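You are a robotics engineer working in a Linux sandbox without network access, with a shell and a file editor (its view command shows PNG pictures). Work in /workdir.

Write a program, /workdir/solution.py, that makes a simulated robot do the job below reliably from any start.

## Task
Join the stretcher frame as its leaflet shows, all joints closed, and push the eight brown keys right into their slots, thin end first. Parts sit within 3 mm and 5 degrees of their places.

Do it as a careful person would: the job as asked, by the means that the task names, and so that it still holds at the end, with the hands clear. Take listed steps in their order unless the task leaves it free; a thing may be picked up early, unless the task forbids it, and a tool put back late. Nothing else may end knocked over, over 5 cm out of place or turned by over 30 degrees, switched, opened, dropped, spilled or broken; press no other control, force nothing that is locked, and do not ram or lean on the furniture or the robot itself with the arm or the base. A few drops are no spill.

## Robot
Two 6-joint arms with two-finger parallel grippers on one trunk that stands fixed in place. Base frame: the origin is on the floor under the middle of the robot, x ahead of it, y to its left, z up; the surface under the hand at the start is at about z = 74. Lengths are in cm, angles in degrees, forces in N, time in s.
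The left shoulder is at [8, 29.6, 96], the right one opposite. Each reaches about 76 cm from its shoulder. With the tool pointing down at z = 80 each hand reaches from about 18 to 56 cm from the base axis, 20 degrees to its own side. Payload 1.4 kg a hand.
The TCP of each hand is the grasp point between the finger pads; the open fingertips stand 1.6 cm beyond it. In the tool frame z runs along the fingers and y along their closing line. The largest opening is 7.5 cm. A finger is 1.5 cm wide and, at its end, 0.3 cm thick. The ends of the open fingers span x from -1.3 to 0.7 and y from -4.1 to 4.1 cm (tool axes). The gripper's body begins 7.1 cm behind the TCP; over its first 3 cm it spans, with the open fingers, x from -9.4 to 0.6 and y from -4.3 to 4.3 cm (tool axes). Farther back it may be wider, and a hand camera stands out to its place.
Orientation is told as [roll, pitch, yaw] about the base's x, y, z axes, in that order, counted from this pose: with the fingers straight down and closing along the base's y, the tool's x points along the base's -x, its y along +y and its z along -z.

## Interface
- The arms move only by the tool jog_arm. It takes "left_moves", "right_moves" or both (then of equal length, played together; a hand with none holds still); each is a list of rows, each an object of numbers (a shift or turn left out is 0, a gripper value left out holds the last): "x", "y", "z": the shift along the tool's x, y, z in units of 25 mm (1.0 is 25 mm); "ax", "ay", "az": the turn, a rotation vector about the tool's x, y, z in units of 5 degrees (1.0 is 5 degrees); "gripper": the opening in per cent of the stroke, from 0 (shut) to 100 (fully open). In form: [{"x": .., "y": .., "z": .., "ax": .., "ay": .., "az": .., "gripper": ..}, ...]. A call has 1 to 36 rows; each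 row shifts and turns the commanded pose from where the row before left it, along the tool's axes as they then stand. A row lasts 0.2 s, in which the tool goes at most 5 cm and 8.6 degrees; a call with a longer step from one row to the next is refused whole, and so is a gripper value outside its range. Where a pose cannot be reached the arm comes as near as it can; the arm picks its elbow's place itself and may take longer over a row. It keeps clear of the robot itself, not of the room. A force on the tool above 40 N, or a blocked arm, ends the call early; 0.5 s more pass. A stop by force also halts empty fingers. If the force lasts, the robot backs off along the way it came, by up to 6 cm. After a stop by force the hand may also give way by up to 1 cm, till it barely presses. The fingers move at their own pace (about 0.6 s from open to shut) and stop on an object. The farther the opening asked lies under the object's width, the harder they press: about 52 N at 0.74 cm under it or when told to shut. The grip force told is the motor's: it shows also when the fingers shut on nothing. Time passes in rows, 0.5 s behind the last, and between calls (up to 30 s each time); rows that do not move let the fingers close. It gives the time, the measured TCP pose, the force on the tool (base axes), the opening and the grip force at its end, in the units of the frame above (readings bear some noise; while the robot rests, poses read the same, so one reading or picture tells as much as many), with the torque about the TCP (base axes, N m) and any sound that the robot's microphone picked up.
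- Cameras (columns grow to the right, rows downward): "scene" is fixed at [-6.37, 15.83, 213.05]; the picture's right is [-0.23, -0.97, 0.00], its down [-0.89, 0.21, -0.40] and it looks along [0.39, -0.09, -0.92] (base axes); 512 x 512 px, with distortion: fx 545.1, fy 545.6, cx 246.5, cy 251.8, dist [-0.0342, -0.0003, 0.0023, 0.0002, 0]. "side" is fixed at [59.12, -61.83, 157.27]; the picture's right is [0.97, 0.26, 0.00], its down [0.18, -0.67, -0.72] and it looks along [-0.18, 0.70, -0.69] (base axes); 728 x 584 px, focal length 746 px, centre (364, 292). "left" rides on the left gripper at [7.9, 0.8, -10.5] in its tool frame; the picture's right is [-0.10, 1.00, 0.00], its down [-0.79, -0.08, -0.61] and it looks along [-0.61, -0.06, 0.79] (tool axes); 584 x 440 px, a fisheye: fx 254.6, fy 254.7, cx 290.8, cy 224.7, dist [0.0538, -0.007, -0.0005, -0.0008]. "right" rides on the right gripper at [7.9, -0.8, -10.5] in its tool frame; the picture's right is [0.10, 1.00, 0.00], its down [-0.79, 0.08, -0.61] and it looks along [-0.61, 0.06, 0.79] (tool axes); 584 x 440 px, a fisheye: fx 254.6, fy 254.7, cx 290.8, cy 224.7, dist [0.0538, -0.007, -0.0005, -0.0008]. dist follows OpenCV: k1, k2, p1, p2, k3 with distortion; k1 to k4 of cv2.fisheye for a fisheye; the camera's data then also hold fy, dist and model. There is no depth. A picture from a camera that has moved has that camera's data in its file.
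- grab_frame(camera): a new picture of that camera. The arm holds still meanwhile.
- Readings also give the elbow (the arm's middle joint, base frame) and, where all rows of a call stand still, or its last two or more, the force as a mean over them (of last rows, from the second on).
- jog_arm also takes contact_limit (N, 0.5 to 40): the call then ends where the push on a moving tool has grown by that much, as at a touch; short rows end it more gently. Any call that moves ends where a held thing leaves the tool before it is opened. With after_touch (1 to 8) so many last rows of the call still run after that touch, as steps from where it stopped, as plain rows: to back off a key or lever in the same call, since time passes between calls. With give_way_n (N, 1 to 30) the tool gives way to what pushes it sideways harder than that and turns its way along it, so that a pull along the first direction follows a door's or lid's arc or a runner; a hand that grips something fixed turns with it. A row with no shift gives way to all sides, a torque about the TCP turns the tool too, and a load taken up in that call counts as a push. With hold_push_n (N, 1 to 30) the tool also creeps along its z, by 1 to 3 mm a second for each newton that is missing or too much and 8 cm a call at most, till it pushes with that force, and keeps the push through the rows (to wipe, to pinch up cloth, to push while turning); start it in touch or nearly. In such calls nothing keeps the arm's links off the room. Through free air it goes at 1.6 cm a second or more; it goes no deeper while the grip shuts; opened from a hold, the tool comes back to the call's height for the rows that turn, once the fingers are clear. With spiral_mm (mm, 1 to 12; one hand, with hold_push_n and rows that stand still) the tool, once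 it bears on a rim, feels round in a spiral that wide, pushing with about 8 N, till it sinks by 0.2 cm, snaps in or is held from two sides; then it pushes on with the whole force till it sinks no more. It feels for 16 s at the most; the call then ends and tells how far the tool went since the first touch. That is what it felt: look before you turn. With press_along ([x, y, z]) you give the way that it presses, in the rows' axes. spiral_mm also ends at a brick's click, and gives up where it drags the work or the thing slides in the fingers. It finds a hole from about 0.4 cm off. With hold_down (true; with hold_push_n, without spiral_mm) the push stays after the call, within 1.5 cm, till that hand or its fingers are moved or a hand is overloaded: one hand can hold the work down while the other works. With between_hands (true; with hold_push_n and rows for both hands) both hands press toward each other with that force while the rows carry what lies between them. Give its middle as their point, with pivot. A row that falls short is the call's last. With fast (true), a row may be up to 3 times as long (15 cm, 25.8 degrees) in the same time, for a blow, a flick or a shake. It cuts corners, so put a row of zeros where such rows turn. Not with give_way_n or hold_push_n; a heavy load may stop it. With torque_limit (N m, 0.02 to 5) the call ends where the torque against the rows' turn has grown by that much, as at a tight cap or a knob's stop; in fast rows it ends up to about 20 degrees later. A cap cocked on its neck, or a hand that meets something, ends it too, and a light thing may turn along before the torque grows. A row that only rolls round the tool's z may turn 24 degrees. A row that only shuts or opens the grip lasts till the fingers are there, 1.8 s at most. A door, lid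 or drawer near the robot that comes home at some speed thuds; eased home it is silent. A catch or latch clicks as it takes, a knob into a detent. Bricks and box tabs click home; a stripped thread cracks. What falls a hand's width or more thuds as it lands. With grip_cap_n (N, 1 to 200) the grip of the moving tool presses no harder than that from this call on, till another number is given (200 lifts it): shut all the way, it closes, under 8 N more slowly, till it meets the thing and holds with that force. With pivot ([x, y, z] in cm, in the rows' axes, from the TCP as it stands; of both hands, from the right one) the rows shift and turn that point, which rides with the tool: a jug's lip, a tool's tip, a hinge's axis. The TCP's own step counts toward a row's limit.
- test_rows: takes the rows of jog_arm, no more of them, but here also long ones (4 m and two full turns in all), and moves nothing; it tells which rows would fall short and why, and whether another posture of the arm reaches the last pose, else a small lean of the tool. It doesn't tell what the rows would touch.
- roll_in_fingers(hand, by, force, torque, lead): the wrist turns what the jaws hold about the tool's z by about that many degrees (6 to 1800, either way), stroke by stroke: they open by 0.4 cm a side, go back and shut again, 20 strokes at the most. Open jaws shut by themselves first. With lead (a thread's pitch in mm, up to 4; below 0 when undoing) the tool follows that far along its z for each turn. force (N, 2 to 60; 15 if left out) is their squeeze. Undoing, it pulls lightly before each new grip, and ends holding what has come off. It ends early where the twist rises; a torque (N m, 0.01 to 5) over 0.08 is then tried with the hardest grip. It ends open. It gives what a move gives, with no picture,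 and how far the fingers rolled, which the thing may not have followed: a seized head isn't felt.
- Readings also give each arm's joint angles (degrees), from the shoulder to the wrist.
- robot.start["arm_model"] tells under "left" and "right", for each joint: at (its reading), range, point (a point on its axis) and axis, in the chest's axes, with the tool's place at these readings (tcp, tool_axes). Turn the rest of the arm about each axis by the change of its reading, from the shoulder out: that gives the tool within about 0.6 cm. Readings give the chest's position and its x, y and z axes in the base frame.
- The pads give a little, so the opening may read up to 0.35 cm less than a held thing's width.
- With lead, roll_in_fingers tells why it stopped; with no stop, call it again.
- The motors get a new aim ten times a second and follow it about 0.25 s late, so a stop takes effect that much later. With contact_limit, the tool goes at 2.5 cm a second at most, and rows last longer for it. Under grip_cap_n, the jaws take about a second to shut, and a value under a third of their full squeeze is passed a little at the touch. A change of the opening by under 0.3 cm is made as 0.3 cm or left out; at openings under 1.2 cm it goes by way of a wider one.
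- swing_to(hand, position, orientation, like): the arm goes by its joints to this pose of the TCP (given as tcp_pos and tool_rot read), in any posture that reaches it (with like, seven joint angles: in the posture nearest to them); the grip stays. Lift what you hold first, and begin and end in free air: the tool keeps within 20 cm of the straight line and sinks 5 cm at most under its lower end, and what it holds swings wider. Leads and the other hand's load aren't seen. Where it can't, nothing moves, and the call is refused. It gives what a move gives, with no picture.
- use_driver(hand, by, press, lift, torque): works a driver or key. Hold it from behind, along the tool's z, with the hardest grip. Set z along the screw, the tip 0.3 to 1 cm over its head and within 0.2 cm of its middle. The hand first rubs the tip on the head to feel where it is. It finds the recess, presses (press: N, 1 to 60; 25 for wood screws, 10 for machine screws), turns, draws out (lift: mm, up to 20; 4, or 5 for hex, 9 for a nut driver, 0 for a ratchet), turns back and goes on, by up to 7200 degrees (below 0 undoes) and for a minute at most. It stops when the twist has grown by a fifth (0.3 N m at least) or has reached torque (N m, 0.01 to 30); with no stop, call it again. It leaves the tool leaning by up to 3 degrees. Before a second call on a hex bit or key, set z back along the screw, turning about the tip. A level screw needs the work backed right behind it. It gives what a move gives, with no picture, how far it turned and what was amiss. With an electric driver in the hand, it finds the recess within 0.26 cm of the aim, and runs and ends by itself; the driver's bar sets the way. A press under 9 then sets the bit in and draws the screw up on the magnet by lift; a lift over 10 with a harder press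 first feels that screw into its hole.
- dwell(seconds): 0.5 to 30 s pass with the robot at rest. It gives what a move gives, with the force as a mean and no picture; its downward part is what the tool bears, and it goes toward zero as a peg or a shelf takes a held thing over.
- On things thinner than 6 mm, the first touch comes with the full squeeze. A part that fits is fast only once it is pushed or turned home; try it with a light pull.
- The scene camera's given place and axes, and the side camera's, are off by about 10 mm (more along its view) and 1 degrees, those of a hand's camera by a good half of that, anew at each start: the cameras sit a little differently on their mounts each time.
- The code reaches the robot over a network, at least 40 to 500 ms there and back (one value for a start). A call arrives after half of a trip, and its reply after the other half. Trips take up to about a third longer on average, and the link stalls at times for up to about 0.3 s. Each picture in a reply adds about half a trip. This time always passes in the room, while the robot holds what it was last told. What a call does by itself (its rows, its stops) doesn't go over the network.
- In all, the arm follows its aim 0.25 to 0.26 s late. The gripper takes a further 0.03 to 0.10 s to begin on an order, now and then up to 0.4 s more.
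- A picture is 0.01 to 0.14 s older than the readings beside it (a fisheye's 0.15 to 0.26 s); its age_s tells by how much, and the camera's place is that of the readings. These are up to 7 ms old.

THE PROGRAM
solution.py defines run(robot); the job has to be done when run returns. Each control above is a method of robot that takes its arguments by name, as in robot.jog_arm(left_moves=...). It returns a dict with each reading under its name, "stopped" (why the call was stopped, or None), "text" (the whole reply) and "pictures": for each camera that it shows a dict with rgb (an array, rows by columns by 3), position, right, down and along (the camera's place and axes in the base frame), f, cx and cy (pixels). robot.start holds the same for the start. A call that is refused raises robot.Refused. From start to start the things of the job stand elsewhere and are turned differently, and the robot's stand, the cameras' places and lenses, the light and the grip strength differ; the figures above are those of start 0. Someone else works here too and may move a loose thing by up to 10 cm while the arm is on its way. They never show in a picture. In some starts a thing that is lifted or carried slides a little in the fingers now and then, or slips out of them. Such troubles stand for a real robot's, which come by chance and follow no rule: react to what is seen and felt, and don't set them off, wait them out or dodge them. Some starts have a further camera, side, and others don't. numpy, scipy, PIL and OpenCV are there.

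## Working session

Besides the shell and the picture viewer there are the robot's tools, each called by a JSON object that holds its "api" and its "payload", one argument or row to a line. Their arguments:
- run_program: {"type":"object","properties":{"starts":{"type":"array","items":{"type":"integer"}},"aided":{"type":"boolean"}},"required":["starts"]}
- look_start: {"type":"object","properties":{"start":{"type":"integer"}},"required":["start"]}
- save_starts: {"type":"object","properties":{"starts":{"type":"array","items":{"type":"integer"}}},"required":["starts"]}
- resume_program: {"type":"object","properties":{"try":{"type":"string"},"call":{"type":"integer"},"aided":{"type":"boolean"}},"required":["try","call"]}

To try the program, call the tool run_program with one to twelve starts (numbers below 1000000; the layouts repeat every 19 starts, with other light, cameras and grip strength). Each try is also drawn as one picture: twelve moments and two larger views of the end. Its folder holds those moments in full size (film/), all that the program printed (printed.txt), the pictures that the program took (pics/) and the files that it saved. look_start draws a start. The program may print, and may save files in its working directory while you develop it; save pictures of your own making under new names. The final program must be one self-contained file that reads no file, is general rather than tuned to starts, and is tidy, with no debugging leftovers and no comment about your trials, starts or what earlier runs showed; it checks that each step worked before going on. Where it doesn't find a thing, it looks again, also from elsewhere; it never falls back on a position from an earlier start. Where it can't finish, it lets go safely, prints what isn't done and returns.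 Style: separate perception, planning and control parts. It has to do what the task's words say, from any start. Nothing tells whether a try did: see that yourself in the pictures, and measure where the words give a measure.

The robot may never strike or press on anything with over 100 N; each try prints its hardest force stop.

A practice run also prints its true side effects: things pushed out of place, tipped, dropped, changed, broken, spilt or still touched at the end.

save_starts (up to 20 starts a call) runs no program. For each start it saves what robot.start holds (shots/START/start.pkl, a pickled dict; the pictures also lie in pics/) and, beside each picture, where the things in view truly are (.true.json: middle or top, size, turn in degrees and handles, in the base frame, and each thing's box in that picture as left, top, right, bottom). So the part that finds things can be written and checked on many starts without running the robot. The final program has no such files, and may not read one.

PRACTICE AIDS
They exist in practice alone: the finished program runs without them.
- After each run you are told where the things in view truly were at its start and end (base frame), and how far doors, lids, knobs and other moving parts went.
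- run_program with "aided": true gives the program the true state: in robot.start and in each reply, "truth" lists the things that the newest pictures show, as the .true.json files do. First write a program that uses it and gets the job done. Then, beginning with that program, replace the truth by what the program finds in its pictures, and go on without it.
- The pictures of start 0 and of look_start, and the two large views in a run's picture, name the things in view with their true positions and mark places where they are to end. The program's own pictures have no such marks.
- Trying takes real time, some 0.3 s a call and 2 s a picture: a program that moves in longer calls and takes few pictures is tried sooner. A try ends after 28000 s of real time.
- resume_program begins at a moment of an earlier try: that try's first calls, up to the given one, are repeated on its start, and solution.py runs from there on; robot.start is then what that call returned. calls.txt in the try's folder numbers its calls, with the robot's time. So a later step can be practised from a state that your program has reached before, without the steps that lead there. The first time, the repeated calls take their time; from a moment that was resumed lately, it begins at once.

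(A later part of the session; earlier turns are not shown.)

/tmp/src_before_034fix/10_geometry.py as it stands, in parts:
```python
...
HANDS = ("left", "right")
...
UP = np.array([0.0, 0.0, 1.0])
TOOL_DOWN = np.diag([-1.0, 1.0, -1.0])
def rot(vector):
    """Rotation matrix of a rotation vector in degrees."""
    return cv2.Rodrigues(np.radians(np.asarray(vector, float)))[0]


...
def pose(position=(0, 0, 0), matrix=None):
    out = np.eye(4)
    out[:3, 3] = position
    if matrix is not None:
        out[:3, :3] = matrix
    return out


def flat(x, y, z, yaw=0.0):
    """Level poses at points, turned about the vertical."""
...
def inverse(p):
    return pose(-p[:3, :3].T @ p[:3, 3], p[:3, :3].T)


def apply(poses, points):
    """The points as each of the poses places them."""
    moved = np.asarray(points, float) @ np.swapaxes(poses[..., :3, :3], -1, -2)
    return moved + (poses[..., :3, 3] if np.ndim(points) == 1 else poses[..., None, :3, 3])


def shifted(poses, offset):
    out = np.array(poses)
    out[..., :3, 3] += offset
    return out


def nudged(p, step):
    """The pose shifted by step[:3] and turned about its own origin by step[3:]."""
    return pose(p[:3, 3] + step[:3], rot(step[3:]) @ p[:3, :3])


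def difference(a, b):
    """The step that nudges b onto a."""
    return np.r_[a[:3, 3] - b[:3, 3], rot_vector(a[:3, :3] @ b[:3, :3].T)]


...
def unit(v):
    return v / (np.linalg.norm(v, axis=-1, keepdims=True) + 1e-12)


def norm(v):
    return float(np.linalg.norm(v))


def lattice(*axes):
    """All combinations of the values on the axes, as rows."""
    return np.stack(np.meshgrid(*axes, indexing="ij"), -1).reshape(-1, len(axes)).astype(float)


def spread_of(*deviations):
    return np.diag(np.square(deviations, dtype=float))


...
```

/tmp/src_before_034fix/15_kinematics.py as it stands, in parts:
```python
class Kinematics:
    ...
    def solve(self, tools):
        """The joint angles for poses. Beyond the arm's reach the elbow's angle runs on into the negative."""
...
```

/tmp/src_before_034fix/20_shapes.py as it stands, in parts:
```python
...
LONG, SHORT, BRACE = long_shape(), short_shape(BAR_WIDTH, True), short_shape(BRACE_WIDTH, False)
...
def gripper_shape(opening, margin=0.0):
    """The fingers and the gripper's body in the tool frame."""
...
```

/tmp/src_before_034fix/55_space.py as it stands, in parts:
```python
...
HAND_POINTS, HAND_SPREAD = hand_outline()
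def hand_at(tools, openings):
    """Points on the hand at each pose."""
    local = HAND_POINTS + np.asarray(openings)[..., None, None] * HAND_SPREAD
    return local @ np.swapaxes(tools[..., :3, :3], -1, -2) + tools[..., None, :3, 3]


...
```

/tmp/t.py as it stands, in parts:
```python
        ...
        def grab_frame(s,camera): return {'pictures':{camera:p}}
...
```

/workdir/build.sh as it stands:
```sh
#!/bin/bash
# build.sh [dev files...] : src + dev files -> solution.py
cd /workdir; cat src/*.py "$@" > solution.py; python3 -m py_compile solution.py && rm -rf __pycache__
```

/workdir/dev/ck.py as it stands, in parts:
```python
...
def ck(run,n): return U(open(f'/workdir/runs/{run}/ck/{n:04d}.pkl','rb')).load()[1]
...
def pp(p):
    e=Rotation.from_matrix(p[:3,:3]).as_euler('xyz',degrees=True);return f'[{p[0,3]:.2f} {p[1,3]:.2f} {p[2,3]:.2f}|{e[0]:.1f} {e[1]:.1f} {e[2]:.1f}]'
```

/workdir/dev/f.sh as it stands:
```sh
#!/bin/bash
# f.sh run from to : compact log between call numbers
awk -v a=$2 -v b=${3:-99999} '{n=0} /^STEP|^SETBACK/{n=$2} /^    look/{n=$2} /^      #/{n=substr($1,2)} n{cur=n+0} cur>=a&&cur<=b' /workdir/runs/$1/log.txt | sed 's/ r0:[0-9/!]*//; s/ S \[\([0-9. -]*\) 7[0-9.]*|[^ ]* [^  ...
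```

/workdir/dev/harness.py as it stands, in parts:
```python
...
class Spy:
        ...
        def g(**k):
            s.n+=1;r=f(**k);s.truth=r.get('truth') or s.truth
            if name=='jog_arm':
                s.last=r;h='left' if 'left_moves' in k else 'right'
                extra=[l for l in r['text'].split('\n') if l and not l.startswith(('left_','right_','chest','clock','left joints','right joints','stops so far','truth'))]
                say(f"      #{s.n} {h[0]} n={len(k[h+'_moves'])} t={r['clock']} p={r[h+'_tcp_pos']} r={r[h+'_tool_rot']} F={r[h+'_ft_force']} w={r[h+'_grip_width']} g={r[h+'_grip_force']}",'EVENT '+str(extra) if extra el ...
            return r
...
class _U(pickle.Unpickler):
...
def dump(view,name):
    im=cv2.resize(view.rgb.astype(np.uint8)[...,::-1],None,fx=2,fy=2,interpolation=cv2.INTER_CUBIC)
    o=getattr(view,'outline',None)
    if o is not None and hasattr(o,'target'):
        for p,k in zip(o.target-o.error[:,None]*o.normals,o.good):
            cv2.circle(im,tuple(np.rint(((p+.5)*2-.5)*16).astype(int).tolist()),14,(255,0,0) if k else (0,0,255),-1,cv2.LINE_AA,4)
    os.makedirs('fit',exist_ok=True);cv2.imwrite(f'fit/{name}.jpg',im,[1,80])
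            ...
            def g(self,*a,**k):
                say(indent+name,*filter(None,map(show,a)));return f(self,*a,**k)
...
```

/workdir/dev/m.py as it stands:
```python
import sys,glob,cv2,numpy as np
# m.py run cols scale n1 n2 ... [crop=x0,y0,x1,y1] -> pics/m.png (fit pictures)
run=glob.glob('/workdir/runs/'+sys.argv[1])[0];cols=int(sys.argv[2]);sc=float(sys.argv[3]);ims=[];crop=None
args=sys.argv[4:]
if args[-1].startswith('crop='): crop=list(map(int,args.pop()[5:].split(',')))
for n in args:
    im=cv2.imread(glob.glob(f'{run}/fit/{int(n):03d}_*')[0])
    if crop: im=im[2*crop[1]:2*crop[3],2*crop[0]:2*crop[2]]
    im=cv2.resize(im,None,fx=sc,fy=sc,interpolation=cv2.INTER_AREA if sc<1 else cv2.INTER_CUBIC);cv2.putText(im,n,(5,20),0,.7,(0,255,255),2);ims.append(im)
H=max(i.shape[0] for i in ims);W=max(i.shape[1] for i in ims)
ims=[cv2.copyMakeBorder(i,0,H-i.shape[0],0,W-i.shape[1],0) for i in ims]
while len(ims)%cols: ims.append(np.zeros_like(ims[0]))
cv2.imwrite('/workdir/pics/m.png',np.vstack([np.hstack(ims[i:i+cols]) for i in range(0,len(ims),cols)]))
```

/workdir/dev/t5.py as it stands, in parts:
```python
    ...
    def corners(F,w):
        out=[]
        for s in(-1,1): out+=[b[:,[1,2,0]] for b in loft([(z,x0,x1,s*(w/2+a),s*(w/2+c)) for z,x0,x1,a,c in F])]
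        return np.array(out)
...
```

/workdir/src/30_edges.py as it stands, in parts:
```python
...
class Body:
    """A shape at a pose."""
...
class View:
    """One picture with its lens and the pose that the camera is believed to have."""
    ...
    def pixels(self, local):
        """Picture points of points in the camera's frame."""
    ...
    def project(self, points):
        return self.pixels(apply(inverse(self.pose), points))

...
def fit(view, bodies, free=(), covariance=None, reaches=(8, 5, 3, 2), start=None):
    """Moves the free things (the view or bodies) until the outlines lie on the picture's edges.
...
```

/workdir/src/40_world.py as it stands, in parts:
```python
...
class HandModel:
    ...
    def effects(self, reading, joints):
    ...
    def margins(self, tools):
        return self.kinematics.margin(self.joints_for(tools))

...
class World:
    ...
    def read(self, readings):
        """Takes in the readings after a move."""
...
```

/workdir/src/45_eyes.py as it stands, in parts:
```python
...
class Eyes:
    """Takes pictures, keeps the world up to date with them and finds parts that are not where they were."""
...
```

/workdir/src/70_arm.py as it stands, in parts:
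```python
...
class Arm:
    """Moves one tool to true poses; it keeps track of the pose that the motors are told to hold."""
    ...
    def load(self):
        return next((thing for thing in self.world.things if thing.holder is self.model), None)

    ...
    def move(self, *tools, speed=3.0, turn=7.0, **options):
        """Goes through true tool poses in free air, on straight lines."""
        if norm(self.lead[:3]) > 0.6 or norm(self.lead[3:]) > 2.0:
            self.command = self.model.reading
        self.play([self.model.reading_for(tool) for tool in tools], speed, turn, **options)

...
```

View /workdir/pics/m.png

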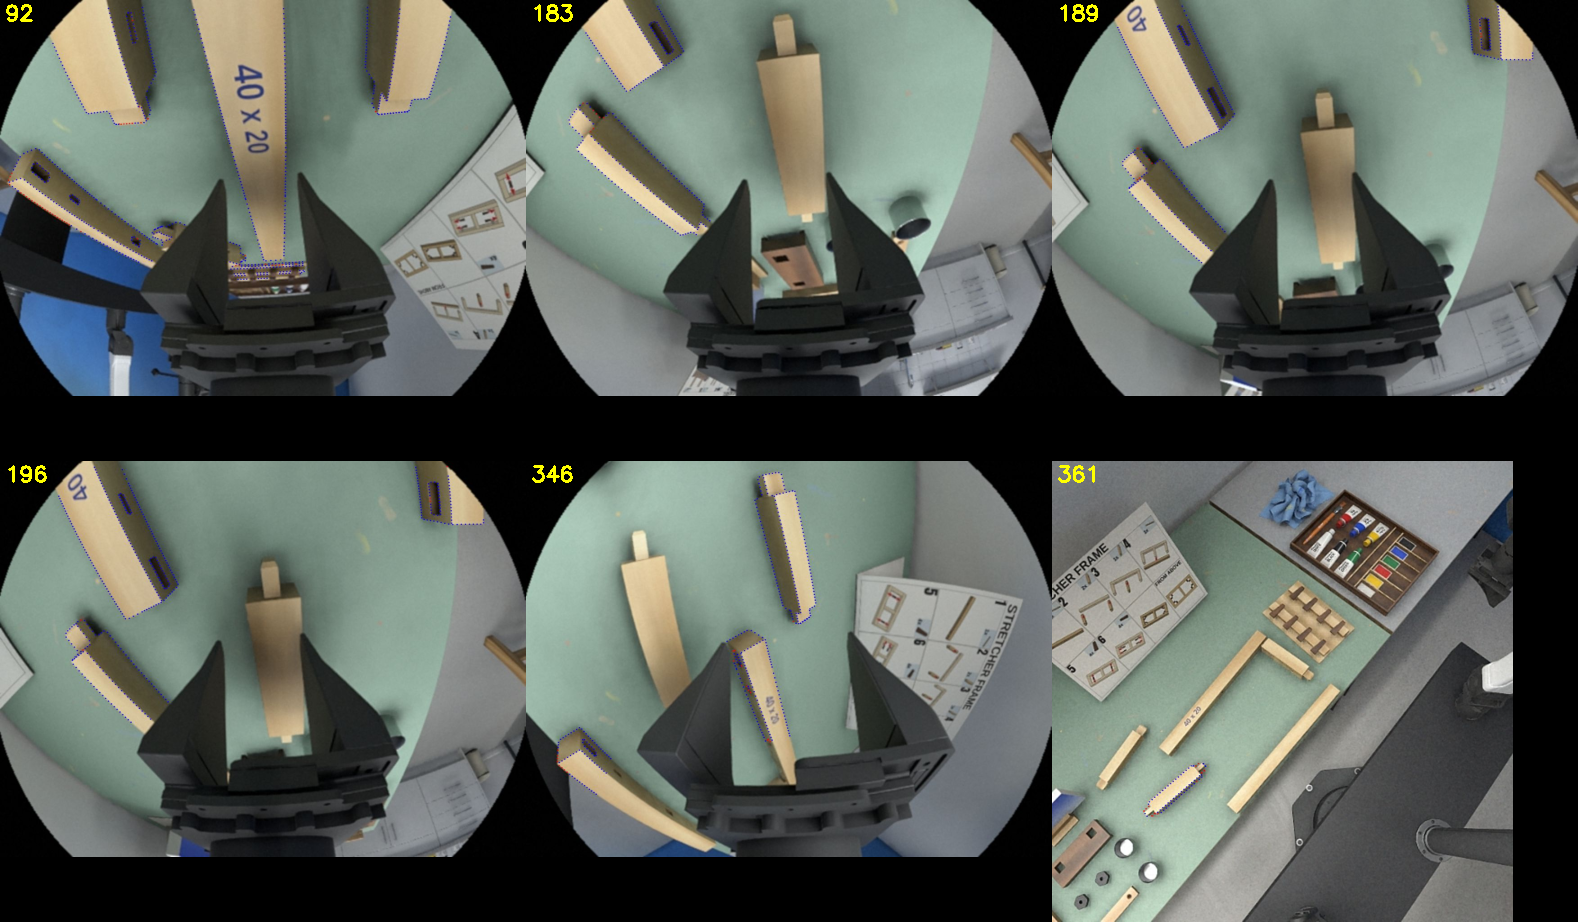

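```bash
cd /workdir && W=170 dev/f.sh 038_start70 101 124 | grep -v "^held"; python3 dev/m.py 038_start70 3 0.45 94 101 103 107 115 117
```

```text
look 101 left 0.3s S1:229/275 L2:99/108 b3:43/46 k8:4/9! 
STEP 101 t=220.1 S1(56.9,16.3,90)f2.4 L2(34.7,4.1,-90)f8.0 b3(64.2,32.8,99)f0.0 s4(46.3,-0.3,-60)f3.1 s5(51.0,33.9,-100)f1.6
bring S1[56.92 16.30 75.70|-0.0 0.0 89.7]
take S1[56.92 16.30 75.70|-0.0 0.0 89.7] left hold(at3.1 flip0 p-24 sk0)
#102 l n=3 [56.36,21.06,81.58] r=[0.6,24.9,86.6] F=[0.3,-0.3,0.4] w=4.8
look 103 left 0.3s S1:161/161 L2:158/162 s4:31/32 k9:3/8!
#104 l n=5 [55.66,20.72,79.22] r=[1.8,24.4,87.6] F=[1.9,0.3,0.3] w=4.8
#105 l n=1 [55.95,20.67,79.3] r=[1.9,24.3,87.6] F=[-3.6,0.4,0.7] w=4.8
#106 l n=1 [55.95,20.67,79.33] r=[1.8,24.3,87.6] F=[-0.1,0.2,0.4] w=4.8
look 107 left 0.3s S1:175/175 L2:142/143 b3:17/22 s4:21/21 k9:3/8!
#108 l n=1 [56.0,20.65,79.56] r=[2.0,24.3,87.6] F=[-3.4,-0.1,0.5] w=4.8
#109 l n=1 [55.99,20.79,79.43] r=[1.9,24.3,87.7] F=[-1.8,-0.4,0.4] w=4.8
#110 l n=1 [56.1,20.77,79.38] r=[1.5,24.5,87.6] F=[3.2,0.0,-0.4] w=4.8
#111 l n=8 [56.15,19.43,76.51] r=[1.4,24.4,87.0] F=[0.0,-0.3,1.3] w=4.8
#112 l n=1 [56.06,19.45,76.1] r=[1.6,24.4,87.1] F=[-2.9,0.1,0.3] w=4.8
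#113 l n=2 [56.14,19.45,76.11] r=[1.5,24.4,87.2] F=[1.0,0.5,0.5] w=3.18
#114 l n=3 [56.04,19.71,76.73] r=[1.7,23.7,87.4] F=[2.4,-0.2,-3.0] w=3.18
look 115 left 0.3s S1:116/120 L2:88/92 b3:24/24 s4:13/13 k9:3/8!
#116 l n=9 [56.0,7.87,77.62] r=[1.8,22.7,87.4] F=[2.5,1.1,4.3] w=3.18
look 117 left 0.7s S1:117/117 L2:213/225 s4:247/247 k9:3/8!
lay left [57.00 4.00 75.70|0.0 0.0 90.0]
#118 l n=2 [56.22,7.17,77.79] r=[1.5,22.3,88.2] F=[-0.3,1.4,-2.1] w=3.18
#119 l n=1 [56.19,7.18,77.94] r=[1.6,22.3,88.3] F=[0.9,0.0,-2.5] w=3.18
#120 l n=1 [56.12,7.29,77.88] r=[1.8,22.2,88.4] F=[3.4,-1.0,-2.9] w=3.18
#121 l n=1 [56.3,7.27,77.98] r=[1.5,22.3,88.3] F=[-1.4,0.6,-2.6] w=3.18
#122 l n=2 [56.38,7.18,78.15] r=[1.5,22.8,88.3] F=[-1.3,-0.7,0.5] w=4.47
#123 l n=4 [56.22,8.06,80.11] r=[1.6,22.7,88.4] F=[1.0,0.2,-0.5] w=4.47
look 124 left 0.2s S1:175/175 L2:254/273 s4:226/226 k9:3/8!
STEP 124 t=246.4 S1(57.0,3.7,90)f2.4 L2(34.7,4.1,-90)f8.0 b3(64.2,32.8,99)f0.0 s4(46.3,-0.3,-60)f5.5 s5(51.0,33.9,-100)f1.6
bring s4[46.27 -0.28 75.70|0.0 0.0 -60.1]
take s4[46.27 -0.28 75.70|0.0 0.0 -60.1] right hold(at0.1 flip0 p0 sk0)
```

View /workdir/pics/m.png

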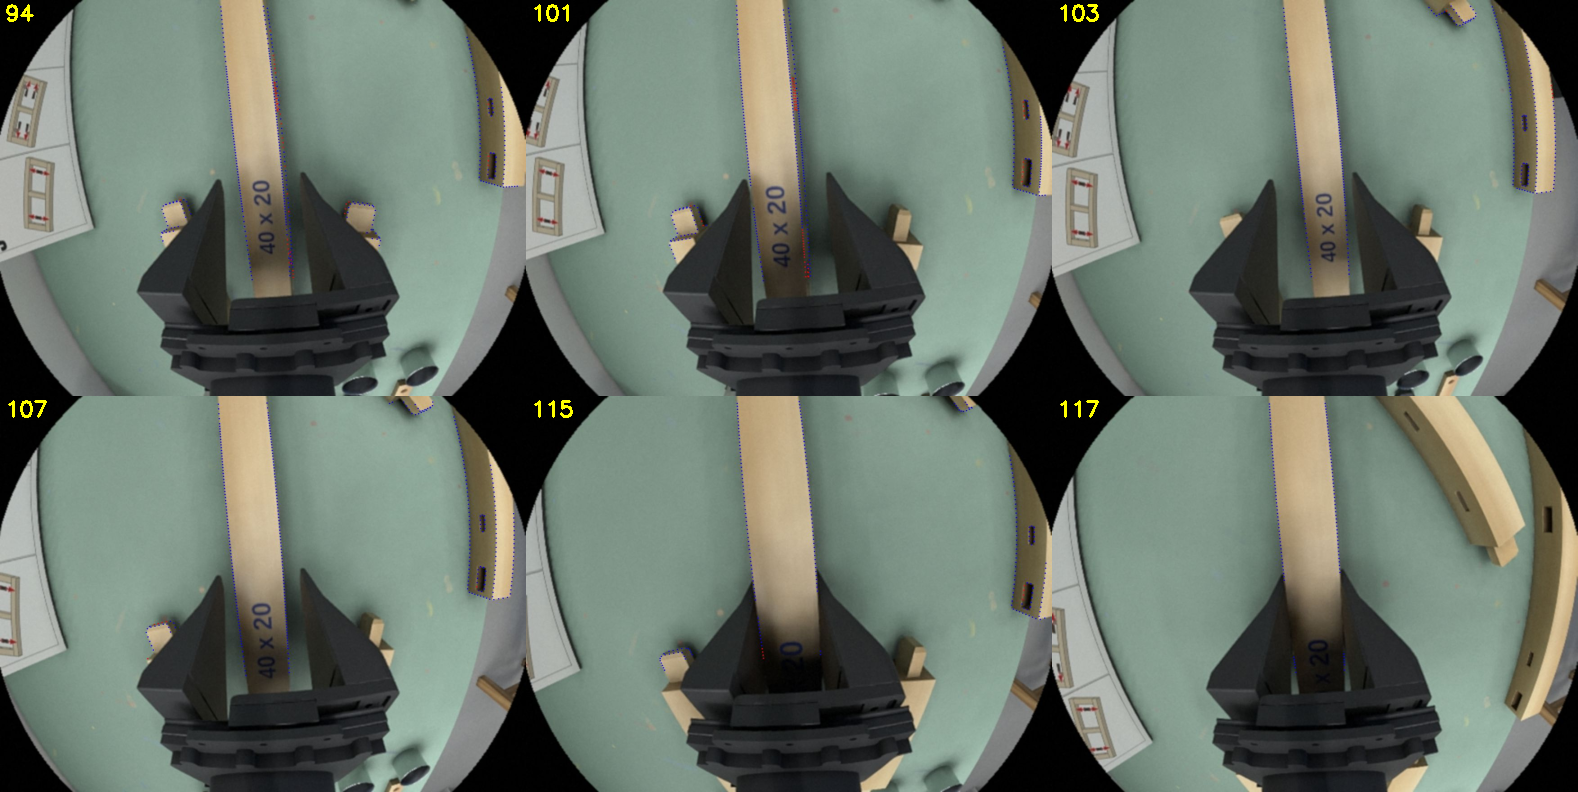

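```bash
cd /workdir && cat dev/ck.py; cat > /tmp/a.py <<'E'
exec(open('/workdir/dev/ck.py').read())
J=ck('038_start70',101);W=J.world;h=W.hands['left'];s5=W.all[5];S=W.all[1]
for p,r in (([56.28,21.23,76.7],[-8.2,23.6,84.1]),([56.53,21.08,76.46],[-9.1,23.4,83.7])):
    rd=pose(p,Rotation.from_euler('xyz',r,degrees=True).as_matrix()@TOOL_DOWN);j=h.kinematics.solve(rd)
    tool=nudged(rd,h.effects(rd,j)@h.values);print(pp(tool@pose(matrix=TOOL_DOWN)))
    pts=hand_at(tool,4.77);loc=apply(inverse(s5.pose),pts);d=np.linalg.norm(np.maximum(np.abs(loc)-SHORT.core,0),axis=1)
    for k in np.argsort(d)[:5]: print('  ',(HAND_POINTS[k]+4.77*HAND_SPREAD[k]).round(2),pts[k].round(2),loc[k].round(2),d[k].round(2))
    c=apply(inverse(tool)@s5.pose,SHORT.corners[0]);print(c.round(1))
E
python3 /tmp/a.py
```

```text
exec(open('/workdir/dev/lib.py').read())
from PIL import Image
R_LONG,R_SHORT,R_BRACE=ROLLED.values()
class U(pickle.Unpickler):
    def persistent_load(s,p): return None if p[0]=='robot' else globals()[p[1]]
def ck(run,n): return U(open(f'/workdir/runs/{run}/ck/{n:04d}.pkl','rb')).load()[1]
def picture(run,n):
    num=lambda f:int(os.path.basename(f).split('_')[0]);k=sorted(map(num,glob.glob(f'/workdir/runs/{run}/fit/*'))).index(n);f=sorted((f for f in glob.glob(f'/workdir/runs/{run}/pics/*.png') if num(f)),key=num)[k];p=json.load(open(f[:-3]+'json'));p['rgb']=np.array(Image.open(f).convert('RGB'));return p,f.split('_')[-1][:-4]
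def PP(x,y,z,a,b,c): return pose((x,y,z),Rotation.from_euler('xyz',(a,b,c),degrees=True).as_matrix())
def pp(p):
    e=Rotation.from_matrix(p[:3,:3]).as_euler('xyz',degrees=True);return f'[{p[0,3]:.2f} {p[1,3]:.2f} {p[2,3]:.2f}|{e[0]:.1f} {e[1]:.1f} {e[2]:.1f}]'
[57.07 21.77 77.02|-9.5 23.5 86.4]
   [-5.91  4.43 -4.5 ] [52.4  28.97 78.07] [4.61 2.28 2.37] 0.95
   [-6.55  4.7  -5.2 ] [52.07 29.84 78.41] [3.81 1.79 2.7 ] 1.02
   [-9.8  4.7 -6.8] [52.04 33.46 78.56] [0.25 1.12 2.86] 1.16
   [-5.26  4.16 -3.8 ] [52.73 28.1  77.73] [5.4  2.76 2.03] 1.2
   [-4.05  4.16 -3.8 ] [52.66 26.99 78.22] [6.51 2.89 2.51] 1.52
[[-18.3   6.8  -5.9]
 [-17.    6.3  -8.9]
 [-18.    3.7  -5.2]
 [-16.6   3.1  -8.3]
 [ -5.9   9.2  -0.8]
 [ -4.6   8.7  -3.9]
 [ -5.6   6.1  -0.1]
 [ -4.2   5.6  -3.2]]
[57.31 21.62 76.80|-10.4 23.3 86.0]
   [-6.55  4.7  -5.2 ] [52.3  29.69 78.12] [3.92 2.05 2.42] 0.85
   [-9.8  4.7 -6.8] [52.27 33.31 78.28] [0.36 1.37 2.58] 0.88
   [-5.91  4.43 -4.5 ] [52.64 28.82 77.79] [4.71 2.54 2.09] 1.01
   [-5.32  4.7  -5.2 ] [52.22 28.57 78.61] [5.04 2.17 2.91] 1.34
   [-5.26  4.16 -3.8 ] [52.97 27.95 77.46] [5.51 3.02 1.76] 1.42
[[-18.3   7.   -6.2]
 [-17.    6.5  -9.3]
 [-18.    3.9  -5.5]
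 [-16.7   3.4  -8.6]
 [ -5.9   9.4  -1.2]
 [ -4.6   8.9  -4.3]
 [ -5.6   6.3  -0.5]
 [ -4.2   5.8  -3.6]]
```

```bash
cd /workdir && cat > /tmp/a.py <<'E'
exec(open('/workdir/dev/ck.py').read())
import pickle
ims=[]
for d in sorted(glob.glob('/workdir/shots/*'))[:40]:
    st=pickle.load(open(d+'/start.pkl','rb'))
    if 'side' not in st['pictures']: continue
    v=View(st['pictures']['side'])
    for name in HANDS:
        tool=pose(st[name+'_tcp_pos'],Rotation.from_euler('xyz',st[name+'_tool_rot'],degrees=True).as_matrix()@TOOL_DOWN)
        c=v.project(apply(tool,(-4,0,-6)));dirn=tool[:3,:3].T@unit(v.pose[:3,3]-tool[:3,3])
        print(d,name,c.round(),dirn.round(2),round(norm(v.pose[:3,3]-tool[:3,3])))
E
python3 /tmp/a.py | head -40
```

```text
/workdir/shots/0 left [357. 128.] [-0.26 -0.79 -0.56] 108
/workdir/shots/0 right [112. 560.] [-0.42 -0.3  -0.86] 71
/workdir/shots/1 left [503. 154.] [-0.08  0.72 -0.69] 93
/workdir/shots/1 right [544. -26.] [-0.07  0.87 -0.48] 144
/workdir/shots/10 left [278. 222.] [ 0.17 -0.66 -0.74] 162
/workdir/shots/10 right [330. 322.] [ 0.19 -0.53 -0.82] 140
/workdir/shots/11 left [471. 148.] [ 0.02  0.88 -0.47] 82
/workdir/shots/11 right [469.  64.] [ 0.04  0.94 -0.34] 112
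/workdir/shots/12 left [368. 272.] [ 0.42  0.32 -0.85] 158
/workdir/shots/12 right [591. 154.] [ 0.35  0.58 -0.74] 187
/workdir/shots/13 left [266. 419.] [ 0.34  0.28 -0.9 ] 142
/workdir/shots/13 right [483. 189.] [ 0.28  0.61 -0.74] 169
/workdir/shots/14 left [306. 165.] [-0.06 -0.88 -0.46] 128
/workdir/shots/14 right [326. 263.] [-0.04 -0.82 -0.58] 104
/workdir/shots/15 left [168.  65.] [ 0.04 -0.86 -0.5 ] 146
/workdir/shots/15 right [296. 324.] [ 0.1  -0.65 -0.76] 101
/workdir/shots/16 left [582. 191.] [ 0.04  0.86 -0.51] 81
/workdir/shots/16 right [602.  82.] [ 0.05  0.93 -0.37] 111
/workdir/shots/17 left [313. 383.] [ 0.23  0.51 -0.83] 132
/workdir/shots/17 right [486.  96.] [ 0.15  0.8  -0.58] 197
/workdir/shots/18 left [529. 206.] [-0.21  0.74 -0.64] 118
/workdir/shots/18 right [466.  76.] [-0.13  0.85 -0.52] 141
/workdir/shots/2 left [456. 218.] [-0.28  0.57 -0.77] 84
/workdir/shots/2 right [374.  84.] [-0.18  0.76 -0.62] 105
/workdir/shots/3 left [305. 130.] [-0.23 -0.85 -0.47] 108
/workdir/shots/3 right [101. 504.] [-0.4  -0.5  -0.76] 66
/workdir/shots/4 left [291. 224.] [ 0.27 -0.63 -0.73] 163
/workdir/shots/4 right [366. 364.] [ 0.27 -0.46 -0.85] 142
/workdir/shots/5 left [330. 110.] [-0.54 -0.75 -0.38] 112
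/workdir/shots/5 right [-44. 298.] [-0.77 -0.36 -0.53] 82
/workdir/shots/6 left [383. 101.] [-0.29 -0.78 -0.55] 108
/workdir/shots/6 right [ 91. 555.] [-0.45 -0.24 -0.86] 76
/workdir/shots/7 left [521. 138.] [-0.05  0.91 -0.42] 99
/workdir/shots/7 right [510.  73.] [-0.02  0.95 -0.32] 116
/workdir/shots/8 left [226.  22.] [-0.12 -0.93 -0.35] 138
/workdir/shots/8 right [  6. 474.] [-0.39 -0.57 -0.72] 64
/workdir/shots/9 left [304. 243.] [ 0.25 -0.56 -0.79] 161
/workdir/shots/9 right [381. 341.] [ 0.28 -0.41 -0.87] 148
```

```bash
cd /workdir && cat > dev/ex20.py <<'E'
import pickle
def run(robot):
    eyes=Eyes(robot);W=eyes.world;L,R=Arm(robot,W,'left'),Arm(robot,W,'right')
    out=[]
    base=W.hands['left'].kinematics.base;tcp=np.array([50,2,92.0]);z=unit((tcp-base)*(1,1,0));x=-UP
    M=np.stack([x,np.cross(z,x),z],1)
    L.move(pose((42,14,97),TOOL_DOWN))
    L.move(pose(tcp,M),opening=4.8)
    mid=tcp-5*z
    for roll in (0,90,118,0,-90,-118):
        for o in (4.8,):
            try:
                L.move(pose(tcp,M@rot((0,0,roll))),turn=8)
                c=apply(L.tool,(-4.4,0,-5))
                for off in ((0,0),(-7,0)):
                    R.move(pose((c[0]+3+off[0],c[1]-3+off[1],110),rot((0,-10,0))@TOOL_DOWN))
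                    p=robot.grab_frame(camera='right')['pictures']['right']
                    out.append(dict(p=p,cam=R.tool@W.hands['right'].mount,tool=L.tool,o=L.opening,roll=roll))
            except Setback as e: print(roll,e)
    pickle.dump(out,open('out.pkl','wb'))
E
./build.sh dev/ex20.py; python3 - <<'E'
import pickle
st=pickle.load(open('/workdir/shots/0/start.pkl','rb'));print(st['arm_model']['left']['range'])
E
```

```text
[[-148.0, 173.0], [-88.0, 118.0], [0.0, 0.0], [2.0, 175.0], [-88.0, 88.0], [2.0, 178.0], [-118.0, 118.0]]
```

{"api": "run_program", "payload": {
  "starts": [0],
  "aided": true
}}

```text
start 0: the program ran to its end; ended at 23 s after 8 calls; force stops 0; side effects: none; picture: runs/039_start0/film.png
truly, at the start (base frame, cm): stamped stretcher bar middle [63.6, 36.6, 75.7], turned -105.0 degrees; long stretcher bar middle [31.4, 15.6, 75.7], turned 93.0 degrees; short stretcher bar middle [50.4, 9.7, 75.7], turned 176.0 degrees; short stretcher bar middle [48.7, 46.9, 75.7], turned -33.0 degrees; cross brace middle [45.0, 23.0, 75.7], turned 84.0 degrees; canvas key middle [39.1, -7.5, 75.9], turned -177.0 degrees; canvas key middle [39.5, -15.5, 75.9], turned -177.0 degrees; canvas key middle [44.3, -7.2, 75.9], turned -177.0 degrees; canvas key middle [44.7, -15.2, 75.9], turned -177.0 degrees; canvas key middle [49.5, -7.0, 75.9], turned -177.0 degrees; canvas key middle [49.9, -14.9, 75.9], turned -177.0 degrees; canvas key middle [54.6, -6.7, 75.9], turned -177.0 degrees; canvas key middle [55.0, -14.7, 75.9], turned -177.0 degrees; paint box middle [48.8, -42.0, 75.3], turned -90.0 degrees; green small tube middle [49.4, -35.4, 75.4], turned -90.0 degrees; yellow small tube middle [49.4, -48.6,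 75.4], turned 90.0 degrees
truly, at the end (base frame, cm): stamped stretcher bar middle [63.6, 36.6, 75.7], turned -105.0 degrees; long stretcher bar middle [31.4, 15.6, 75.7], turned 93.0 degrees; short stretcher bar middle [50.4, 9.7, 75.7], turned 176.0 degrees; short stretcher bar middle [48.7, 46.9, 75.7], turned -33.0 degrees; cross brace middle [45.0, 23.0, 75.7], turned 84.0 degrees; canvas key middle [39.1, -7.5, 75.9], turned -177.0 degrees; canvas key middle [39.5, -15.5, 75.9], turned -177.0 degrees; canvas key middle [44.3, -7.2, 75.9], turned -177.0 degrees; canvas key middle [44.7, -15.2, 75.9], turned -177.0 degrees; canvas key middle [49.5, -7.0, 75.9], turned -177.0 degrees; canvas key middle [49.9, -14.9, 75.9], turned -177.0 degrees; canvas key middle [54.6, -6.7, 75.9], turned -177.0 degrees; canvas key middle [55.0, -14.7, 75.9], turned -177.0 degrees; key rest middle [47.1, -11.5, 74.8], turned -87.0 degrees; paint box middle [48.8, -42.0, 75.3], turned -90.0 degrees; green small tube middle [49.4, -35.4, 75.4], turned -90.0 degrees
0 the arm would be stretched
90 the arm would be stretched
118 the arm would be stretched
0 the arm would be stretched
-90 the arm would be stretched
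-118 the arm would be stretched
```

```bash
cd /workdir && cat > dev/ex20.py <<'E'
import pickle
def plan_view(W,c,top,k):
    hand=W.hands['right'];best=[]
    for h in (100,103,106,109,112):
        rows=lattice(np.arange(20,60,3),np.arange(-20,71,5),(-90,-45,0,45,90),(0,15,30,45))
        tools=np.array([flat(0,0,0,s)@pose((r,0,0),rot((0,-l,0))@rot((0,0,y))@TOOL_DOWN) for r,s,y,l in rows])
        tools=shifted(tools,(*hand.kinematics.base[:2],h));cams=tools@hand.mount
        ray=c-cams[:,:3,3];px=hand.lens.pixels(np.einsum('nk,nkj->nj',ray,cams[:,:3,:3]))
        ok=(hand.margins(tools)>4)&(hand_at(tools,7.5)[...,2].min(1)>top)&(np.hypot(px[:,0]-290,(px[:,1]-110)*1.5)<110)
        sc=np.where(ok,-unit(ray)@k-.01*np.linalg.norm(ray,axis=1),-9);best.append((sc.max(),tools[sc.argmax()]))
    return max(best,key=lambda b:b[0])
def run(robot):
    eyes=Eyes(robot);W=eyes.world;L,R=Arm(robot,W,'left'),Arm(robot,W,'right')
    out=[]
    base=W.hands['left'].kinematics.base;tcp=np.array([44,-8,90.0]);z=unit((tcp-base)*(1,1,0));x=-UP
    M=np.stack([x,np.cross(z,x),z],1)
    R.move(pose((25,-45,104),rot((0,-20,0))@TOOL_DOWN))
    L.move(pose((42,8,97),TOOL_DOWN))
    L.move(pose(tcp,M),opening=4.8)
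    for roll in (0,90,0,-90):
        try:
            L.move(pose(tcp,M@rot((0,0,roll))),turn=8)
            c=apply(L.tool,(-4.4,0,-5))
            for k in (UP,unit(UP+.6*z)):
                s,t=plan_view(W,c,102,k);print(roll,round(s,2))
                R.move(t)
                p=robot.grab_frame(camera='right')['pictures']['right']
                out.append(dict(p=p,cam=R.tool@W.hands['right'].mount,tool=L.tool,o=L.opening,roll=roll))
        except Setback as e: print(roll,e)
    pickle.dump(out,open('out.pkl','wb'))
E
./build.sh dev/ex20.py
```

```text
(no output)
```

{"api": "run_program", "payload": {
  "starts": [0],
  "aided": true
}}

```text
start 0: the program crashed; ended at 5 s after 2 calls; force stops 0; side effects: none; picture: runs/040_start0/film.png
truly, at the start (base frame, cm): stamped stretcher bar middle [63.6, 36.6, 75.7], turned -105.0 degrees; long stretcher bar middle [31.4, 15.6, 75.7], turned 93.0 degrees; short stretcher bar middle [50.4, 9.7, 75.7], turned 176.0 degrees; short stretcher bar middle [48.7, 46.9, 75.7], turned -33.0 degrees; cross brace middle [45.0, 23.0, 75.7], turned 84.0 degrees; canvas key middle [39.1, -7.5, 75.9], turned -177.0 degrees; canvas key middle [39.5, -15.5, 75.9], turned -177.0 degrees; canvas key middle [44.3, -7.2, 75.9], turned -177.0 degrees; canvas key middle [44.7, -15.2, 75.9], turned -177.0 degrees; canvas key middle [49.5, -7.0, 75.9], turned -177.0 degrees; canvas key middle [49.9, -14.9, 75.9], turned -177.0 degrees; canvas key middle [54.6, -6.7, 75.9], turned -177.0 degrees; canvas key middle [55.0, -14.7, 75.9], turned -177.0 degrees; paint box middle [48.8, -42.0, 75.3], turned -90.0 degrees; green small tube middle [49.4, -35.4, 75.4], turned -90.0 degrees; yellow small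 tube middle [49.4, -48.6, 75.4], turned 90.0 degrees
truly, at the end (base frame, cm): stamped stretcher bar middle [63.6, 36.6, 75.7], turned -105.0 degrees; long stretcher bar middle [31.4, 15.6, 75.7], turned 93.0 degrees; short stretcher bar middle [50.4, 9.7, 75.7], turned 176.0 degrees; short stretcher bar middle [48.7, 46.9, 75.7], turned -33.0 degrees; cross brace middle [45.0, 23.0, 75.7], turned 84.0 degrees; canvas key middle [39.1, -7.5, 75.9], turned -177.0 degrees; canvas key middle [39.5, -15.5, 75.9], turned -177.0 degrees; canvas key middle [44.3, -7.2, 75.9], turned -177.0 degrees; canvas key middle [44.7, -15.2, 75.9], turned -177.0 degrees; canvas key middle [49.5, -7.0, 75.9], turned -177.0 degrees; canvas key middle [49.9, -14.9, 75.9], turned -177.0 degrees; canvas key middle [54.6, -6.7, 75.9], turned -177.0 degrees; canvas key middle [55.0, -14.7, 75.9], turned -177.0 degrees; key rest middle [47.1, -11.5, 74.8], turned -87.0 degrees; yellow small tube middle [49.4, -48.6, 75.4], turned 90.0 degrees; paint box middle [48.8, -42.0, 75.3], turned -90.0 degrees
Traceback (most recent call last):
  File "solution.py", line 3175, in run
    L.move(pose((42,8,97),TOOL_DOWN))
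    ~~~~~~^^^^^^^^^^^^^^^^^^^^^^^^^^^
  File "solution.py", line 2252, in move
    self.play([self.model.reading_for(tool) for tool in tools], speed, turn, **options)
    ~~~~~~~~~^^^^^^^^^^^^^^^^^^^^^^^^^^^^^^^^^^^^^^^^^^^^^^^^^^^^^^^^^^^^^^^^^^^^^^^^^^
  File "solution.py", line 2246, in play
    self.send(rows, **options)
    ~~~~~~~~~^^^^^^^^^^^^^^^^^
  File "solution.py", line 2223, in send
    raise Setback(stopped)
<run_path>.Setback: left hand out of reach, approached as far as the arm can
```

```bash
cd /workdir && sed -i 's/    L.move(pose((42,8,97),TOOL_DOWN))//' dev/ex20.py && ./build.sh dev/ex20.py
```

```text
(no output)
```

{"api": "run_program", "payload": {
  "starts": [0],
  "aided": true
}}

```text
start 0: the program ran to its end; ended at 40 s after 19 calls; force stops 0; side effects: none; picture: runs/041_start0/film.png
truly, at the start (base frame, cm): stamped stretcher bar middle [63.6, 36.6, 75.7], turned -105.0 degrees; long stretcher bar middle [31.4, 15.6, 75.7], turned 93.0 degrees; short stretcher bar middle [50.4, 9.7, 75.7], turned 176.0 degrees; short stretcher bar middle [48.7, 46.9, 75.7], turned -33.0 degrees; cross brace middle [45.0, 23.0, 75.7], turned 84.0 degrees; canvas key middle [39.1, -7.5, 75.9], turned -177.0 degrees; canvas key middle [39.5, -15.5, 75.9], turned -177.0 degrees; canvas key middle [44.3, -7.2, 75.9], turned -177.0 degrees; canvas key middle [44.7, -15.2, 75.9], turned -177.0 degrees; canvas key middle [49.5, -7.0, 75.9], turned -177.0 degrees; canvas key middle [49.9, -14.9, 75.9], turned -177.0 degrees; canvas key middle [54.6, -6.7, 75.9], turned -177.0 degrees; canvas key middle [55.0, -14.7, 75.9], turned -177.0 degrees; paint box middle [48.8, -42.0, 75.3], turned -90.0 degrees; green small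 tube middle [49.4, -35.4, 75.4], turned -90.0 degrees; yellow small tube middle [49.4, -48.6, 75.4], turned 90.0 degrees
truly, at the end (base frame, cm): stamped stretcher bar middle [63.6, 36.6, 75.7], turned -105.0 degrees; long stretcher bar middle [31.4, 15.6, 75.7], turned 93.0 degrees; short stretcher bar middle [50.4, 9.7, 75.7], turned 176.0 degrees; short stretcher bar middle [48.7, 46.9, 75.7], turned -33.0 degrees; cross brace middle [45.0, 23.0, 75.7], turned 84.0 degrees; canvas key middle [39.1, -7.5, 75.9], turned -177.0 degrees; canvas key middle [39.5, -15.5, 75.9], turned -177.0 degrees; canvas key middle [44.3, -7.2, 75.9], turned -177.0 degrees; canvas key middle [44.7, -15.2, 75.9], turned -177.0 degrees; canvas key middle [49.5, -7.0, 75.9], turned -177.0 degrees; canvas key middle [49.9, -14.9, 75.9], turned -177.0 degrees; canvas key middle [54.6, -6.7, 75.9], turned -177.0 degrees; canvas key middle [55.0, -14.7, 75.9], turned -177.0 degrees; key rest middle [47.1, -11.5, 74.8], turned -87.0 degrees; green small tube middle [49.4, -35.4, 75.4], turned -90.0 degrees; black small tube middle [54.6, -35.4, 75.4], turned -90.0 degrees
0 0.76
0 0.7
90 0.73
90 right hand out of reach, approached as far as the arm can
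0 0.76
0 0.71
-90 0.71
-90 0.66
```

```bash
cd /workdir && cat > /tmp/a.py <<'E'
exec(open('/workdir/dev/ck.py').read())
out=pickle.load(open('/workdir/runs/041_start0/out.pkl','rb'));ims=[]
for o in [out[k] for k in (0,1,2,5)]:
    v=View(o['p']);v.pose=o['cam'];S=3
    c=v.project(apply(o['tool'],(-4,0,-5)))
    im=cv2.resize((255*(v.rgb/255)**0.5).astype(np.uint8)[...,::-1],None,fx=S,fy=S,interpolation=cv2.INTER_CUBIC)
    for p in v.project(hand_at(o['tool'],o['o'])): cv2.circle(im,tuple(((p+.5)*S).astype(int).tolist()),2,(0,0,255),-1)
    im=cv2.copyMakeBorder(im,400,400,400,400,0);x,y=(c*S).astype(int)+400;ims.append(im[y-270:y+270,x-380:x+380])
cv2.imwrite('/workdir/pics/m.png',np.vstack([np.hstack(ims[:2]),np.hstack(ims[2:])]))
E
python3 /tmp/a.py
```

```text
(no output)
```

View /workdir/pics/m.png

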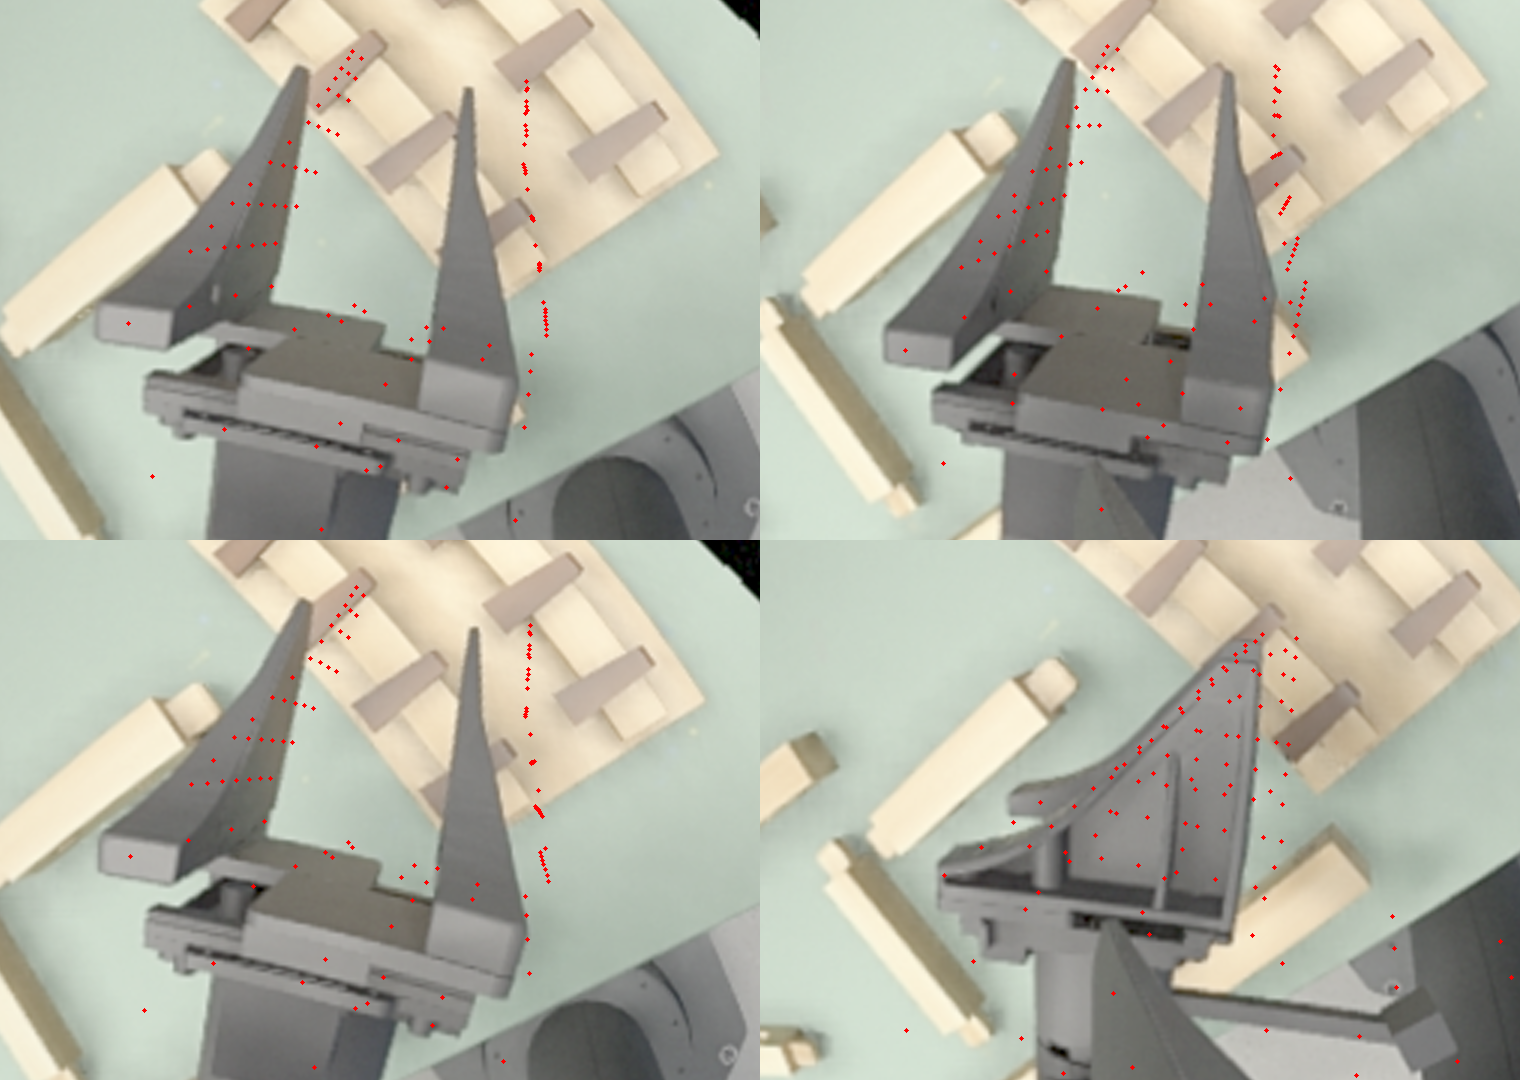

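```bash
cd /workdir && cat > /tmp/a.py <<'E'
exec(open('/workdir/dev/ck.py').read())
out=pickle.load(open('/workdir/runs/041_start0/out.pkl','rb'));ims=[]
from scipy.optimize import least_squares
def mont(k,o,v,pts):
    S=3;c=v.project(apply(o['tool'],(-4,0,-5)));x,y=(c*S).astype(int)
    return (np.array(pts,float)-(760*(k%2),540*(k//2))+(x-380,y-270))/S-.5
o=out[5];v=View(o['p']);v.pose=o['cam'];print(o['roll'],o['o'],(inverse(o['tool'])@v.pose)[:3,3])
o0=out[0];v0=View(o0['p']);v0.pose=o0['cam'];print((inverse(o0['tool'])@v0.pose)[:3,3])
res=[]
for o in (out[5],out[6],out[0],out[1]):
    v=View(o['p']);v.pose=o['cam'];S=5
    b=Body(gripper_shape(4.8),o['tool']);best=None
    for sh in lattice((-1,0,1),(-1,0,1),(0,)):
        b.pose=shifted(o['tool'],sh);fit(v,[b],[b],spread_of(1,1,.5,1,1,1),(12,8,5,3,2,2))
        if best is None or b.share>best[0]: best=(b.share,b.pose)
    T=best[1];print(best[0],difference(T,o['tool']).round(2))
    c=v.project(apply(T,(-4,0,-3.5)))
    im=cv2.resize((255*(v.rgb/255)**0.5).astype(np.uint8)[...,::-1],None,fx=S,fy=S,interpolation=cv2.INTER_CUBIC)
    cam=(inverse(T)@v.pose)[:3,3]
    def dots(P,col,r=2):
        for p in v.project(apply(T,P)): cv2.circle(im,tuple(((p+.5)*S).astype(int).tolist()),r,col,-1)
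    if o['roll']:
        s=np.sign(cam[1]);g=lattice(np.arange(-10,1.1,1),[0],np.arange(-7,2,1.));g[:,1]=s*(2.4+np.interp(g[:,2],(-5.2,-1.12,1.6),(2.32,.72,.28)));dots(g,(255,0,0))
    else:
        dots(lattice([-9.4],np.arange(-6,6.1,1),np.arange(-8,-3.5,1.)),(255,0,0))
    dots(gripper_shape(4.8).corners[:4].reshape(-1,3),(0,0,255),3)
    im=cv2.copyMakeBorder(im,400,400,400,400,0);x,y=(c*S).astype(int)+400;ims.append(im[y-340:y+340,x-400:x+400])
cv2.imwrite('/workdir/pics/m.png',np.vstack([np.hstack(ims[:2]),np.hstack(ims[2:])]))
E
python3 /tmp/a.py
```

```text
-90 4.8 [  2.24 -26.86   3.78]
[-26.53  -3.97  -2.96]Traceback (most recent call last):
  File "/tmp/a.py", line 10, in <module>
    for o in (out[5],out[6],out[0],out[1]):
                     ~~~^^^
IndexError: list index out of range
```

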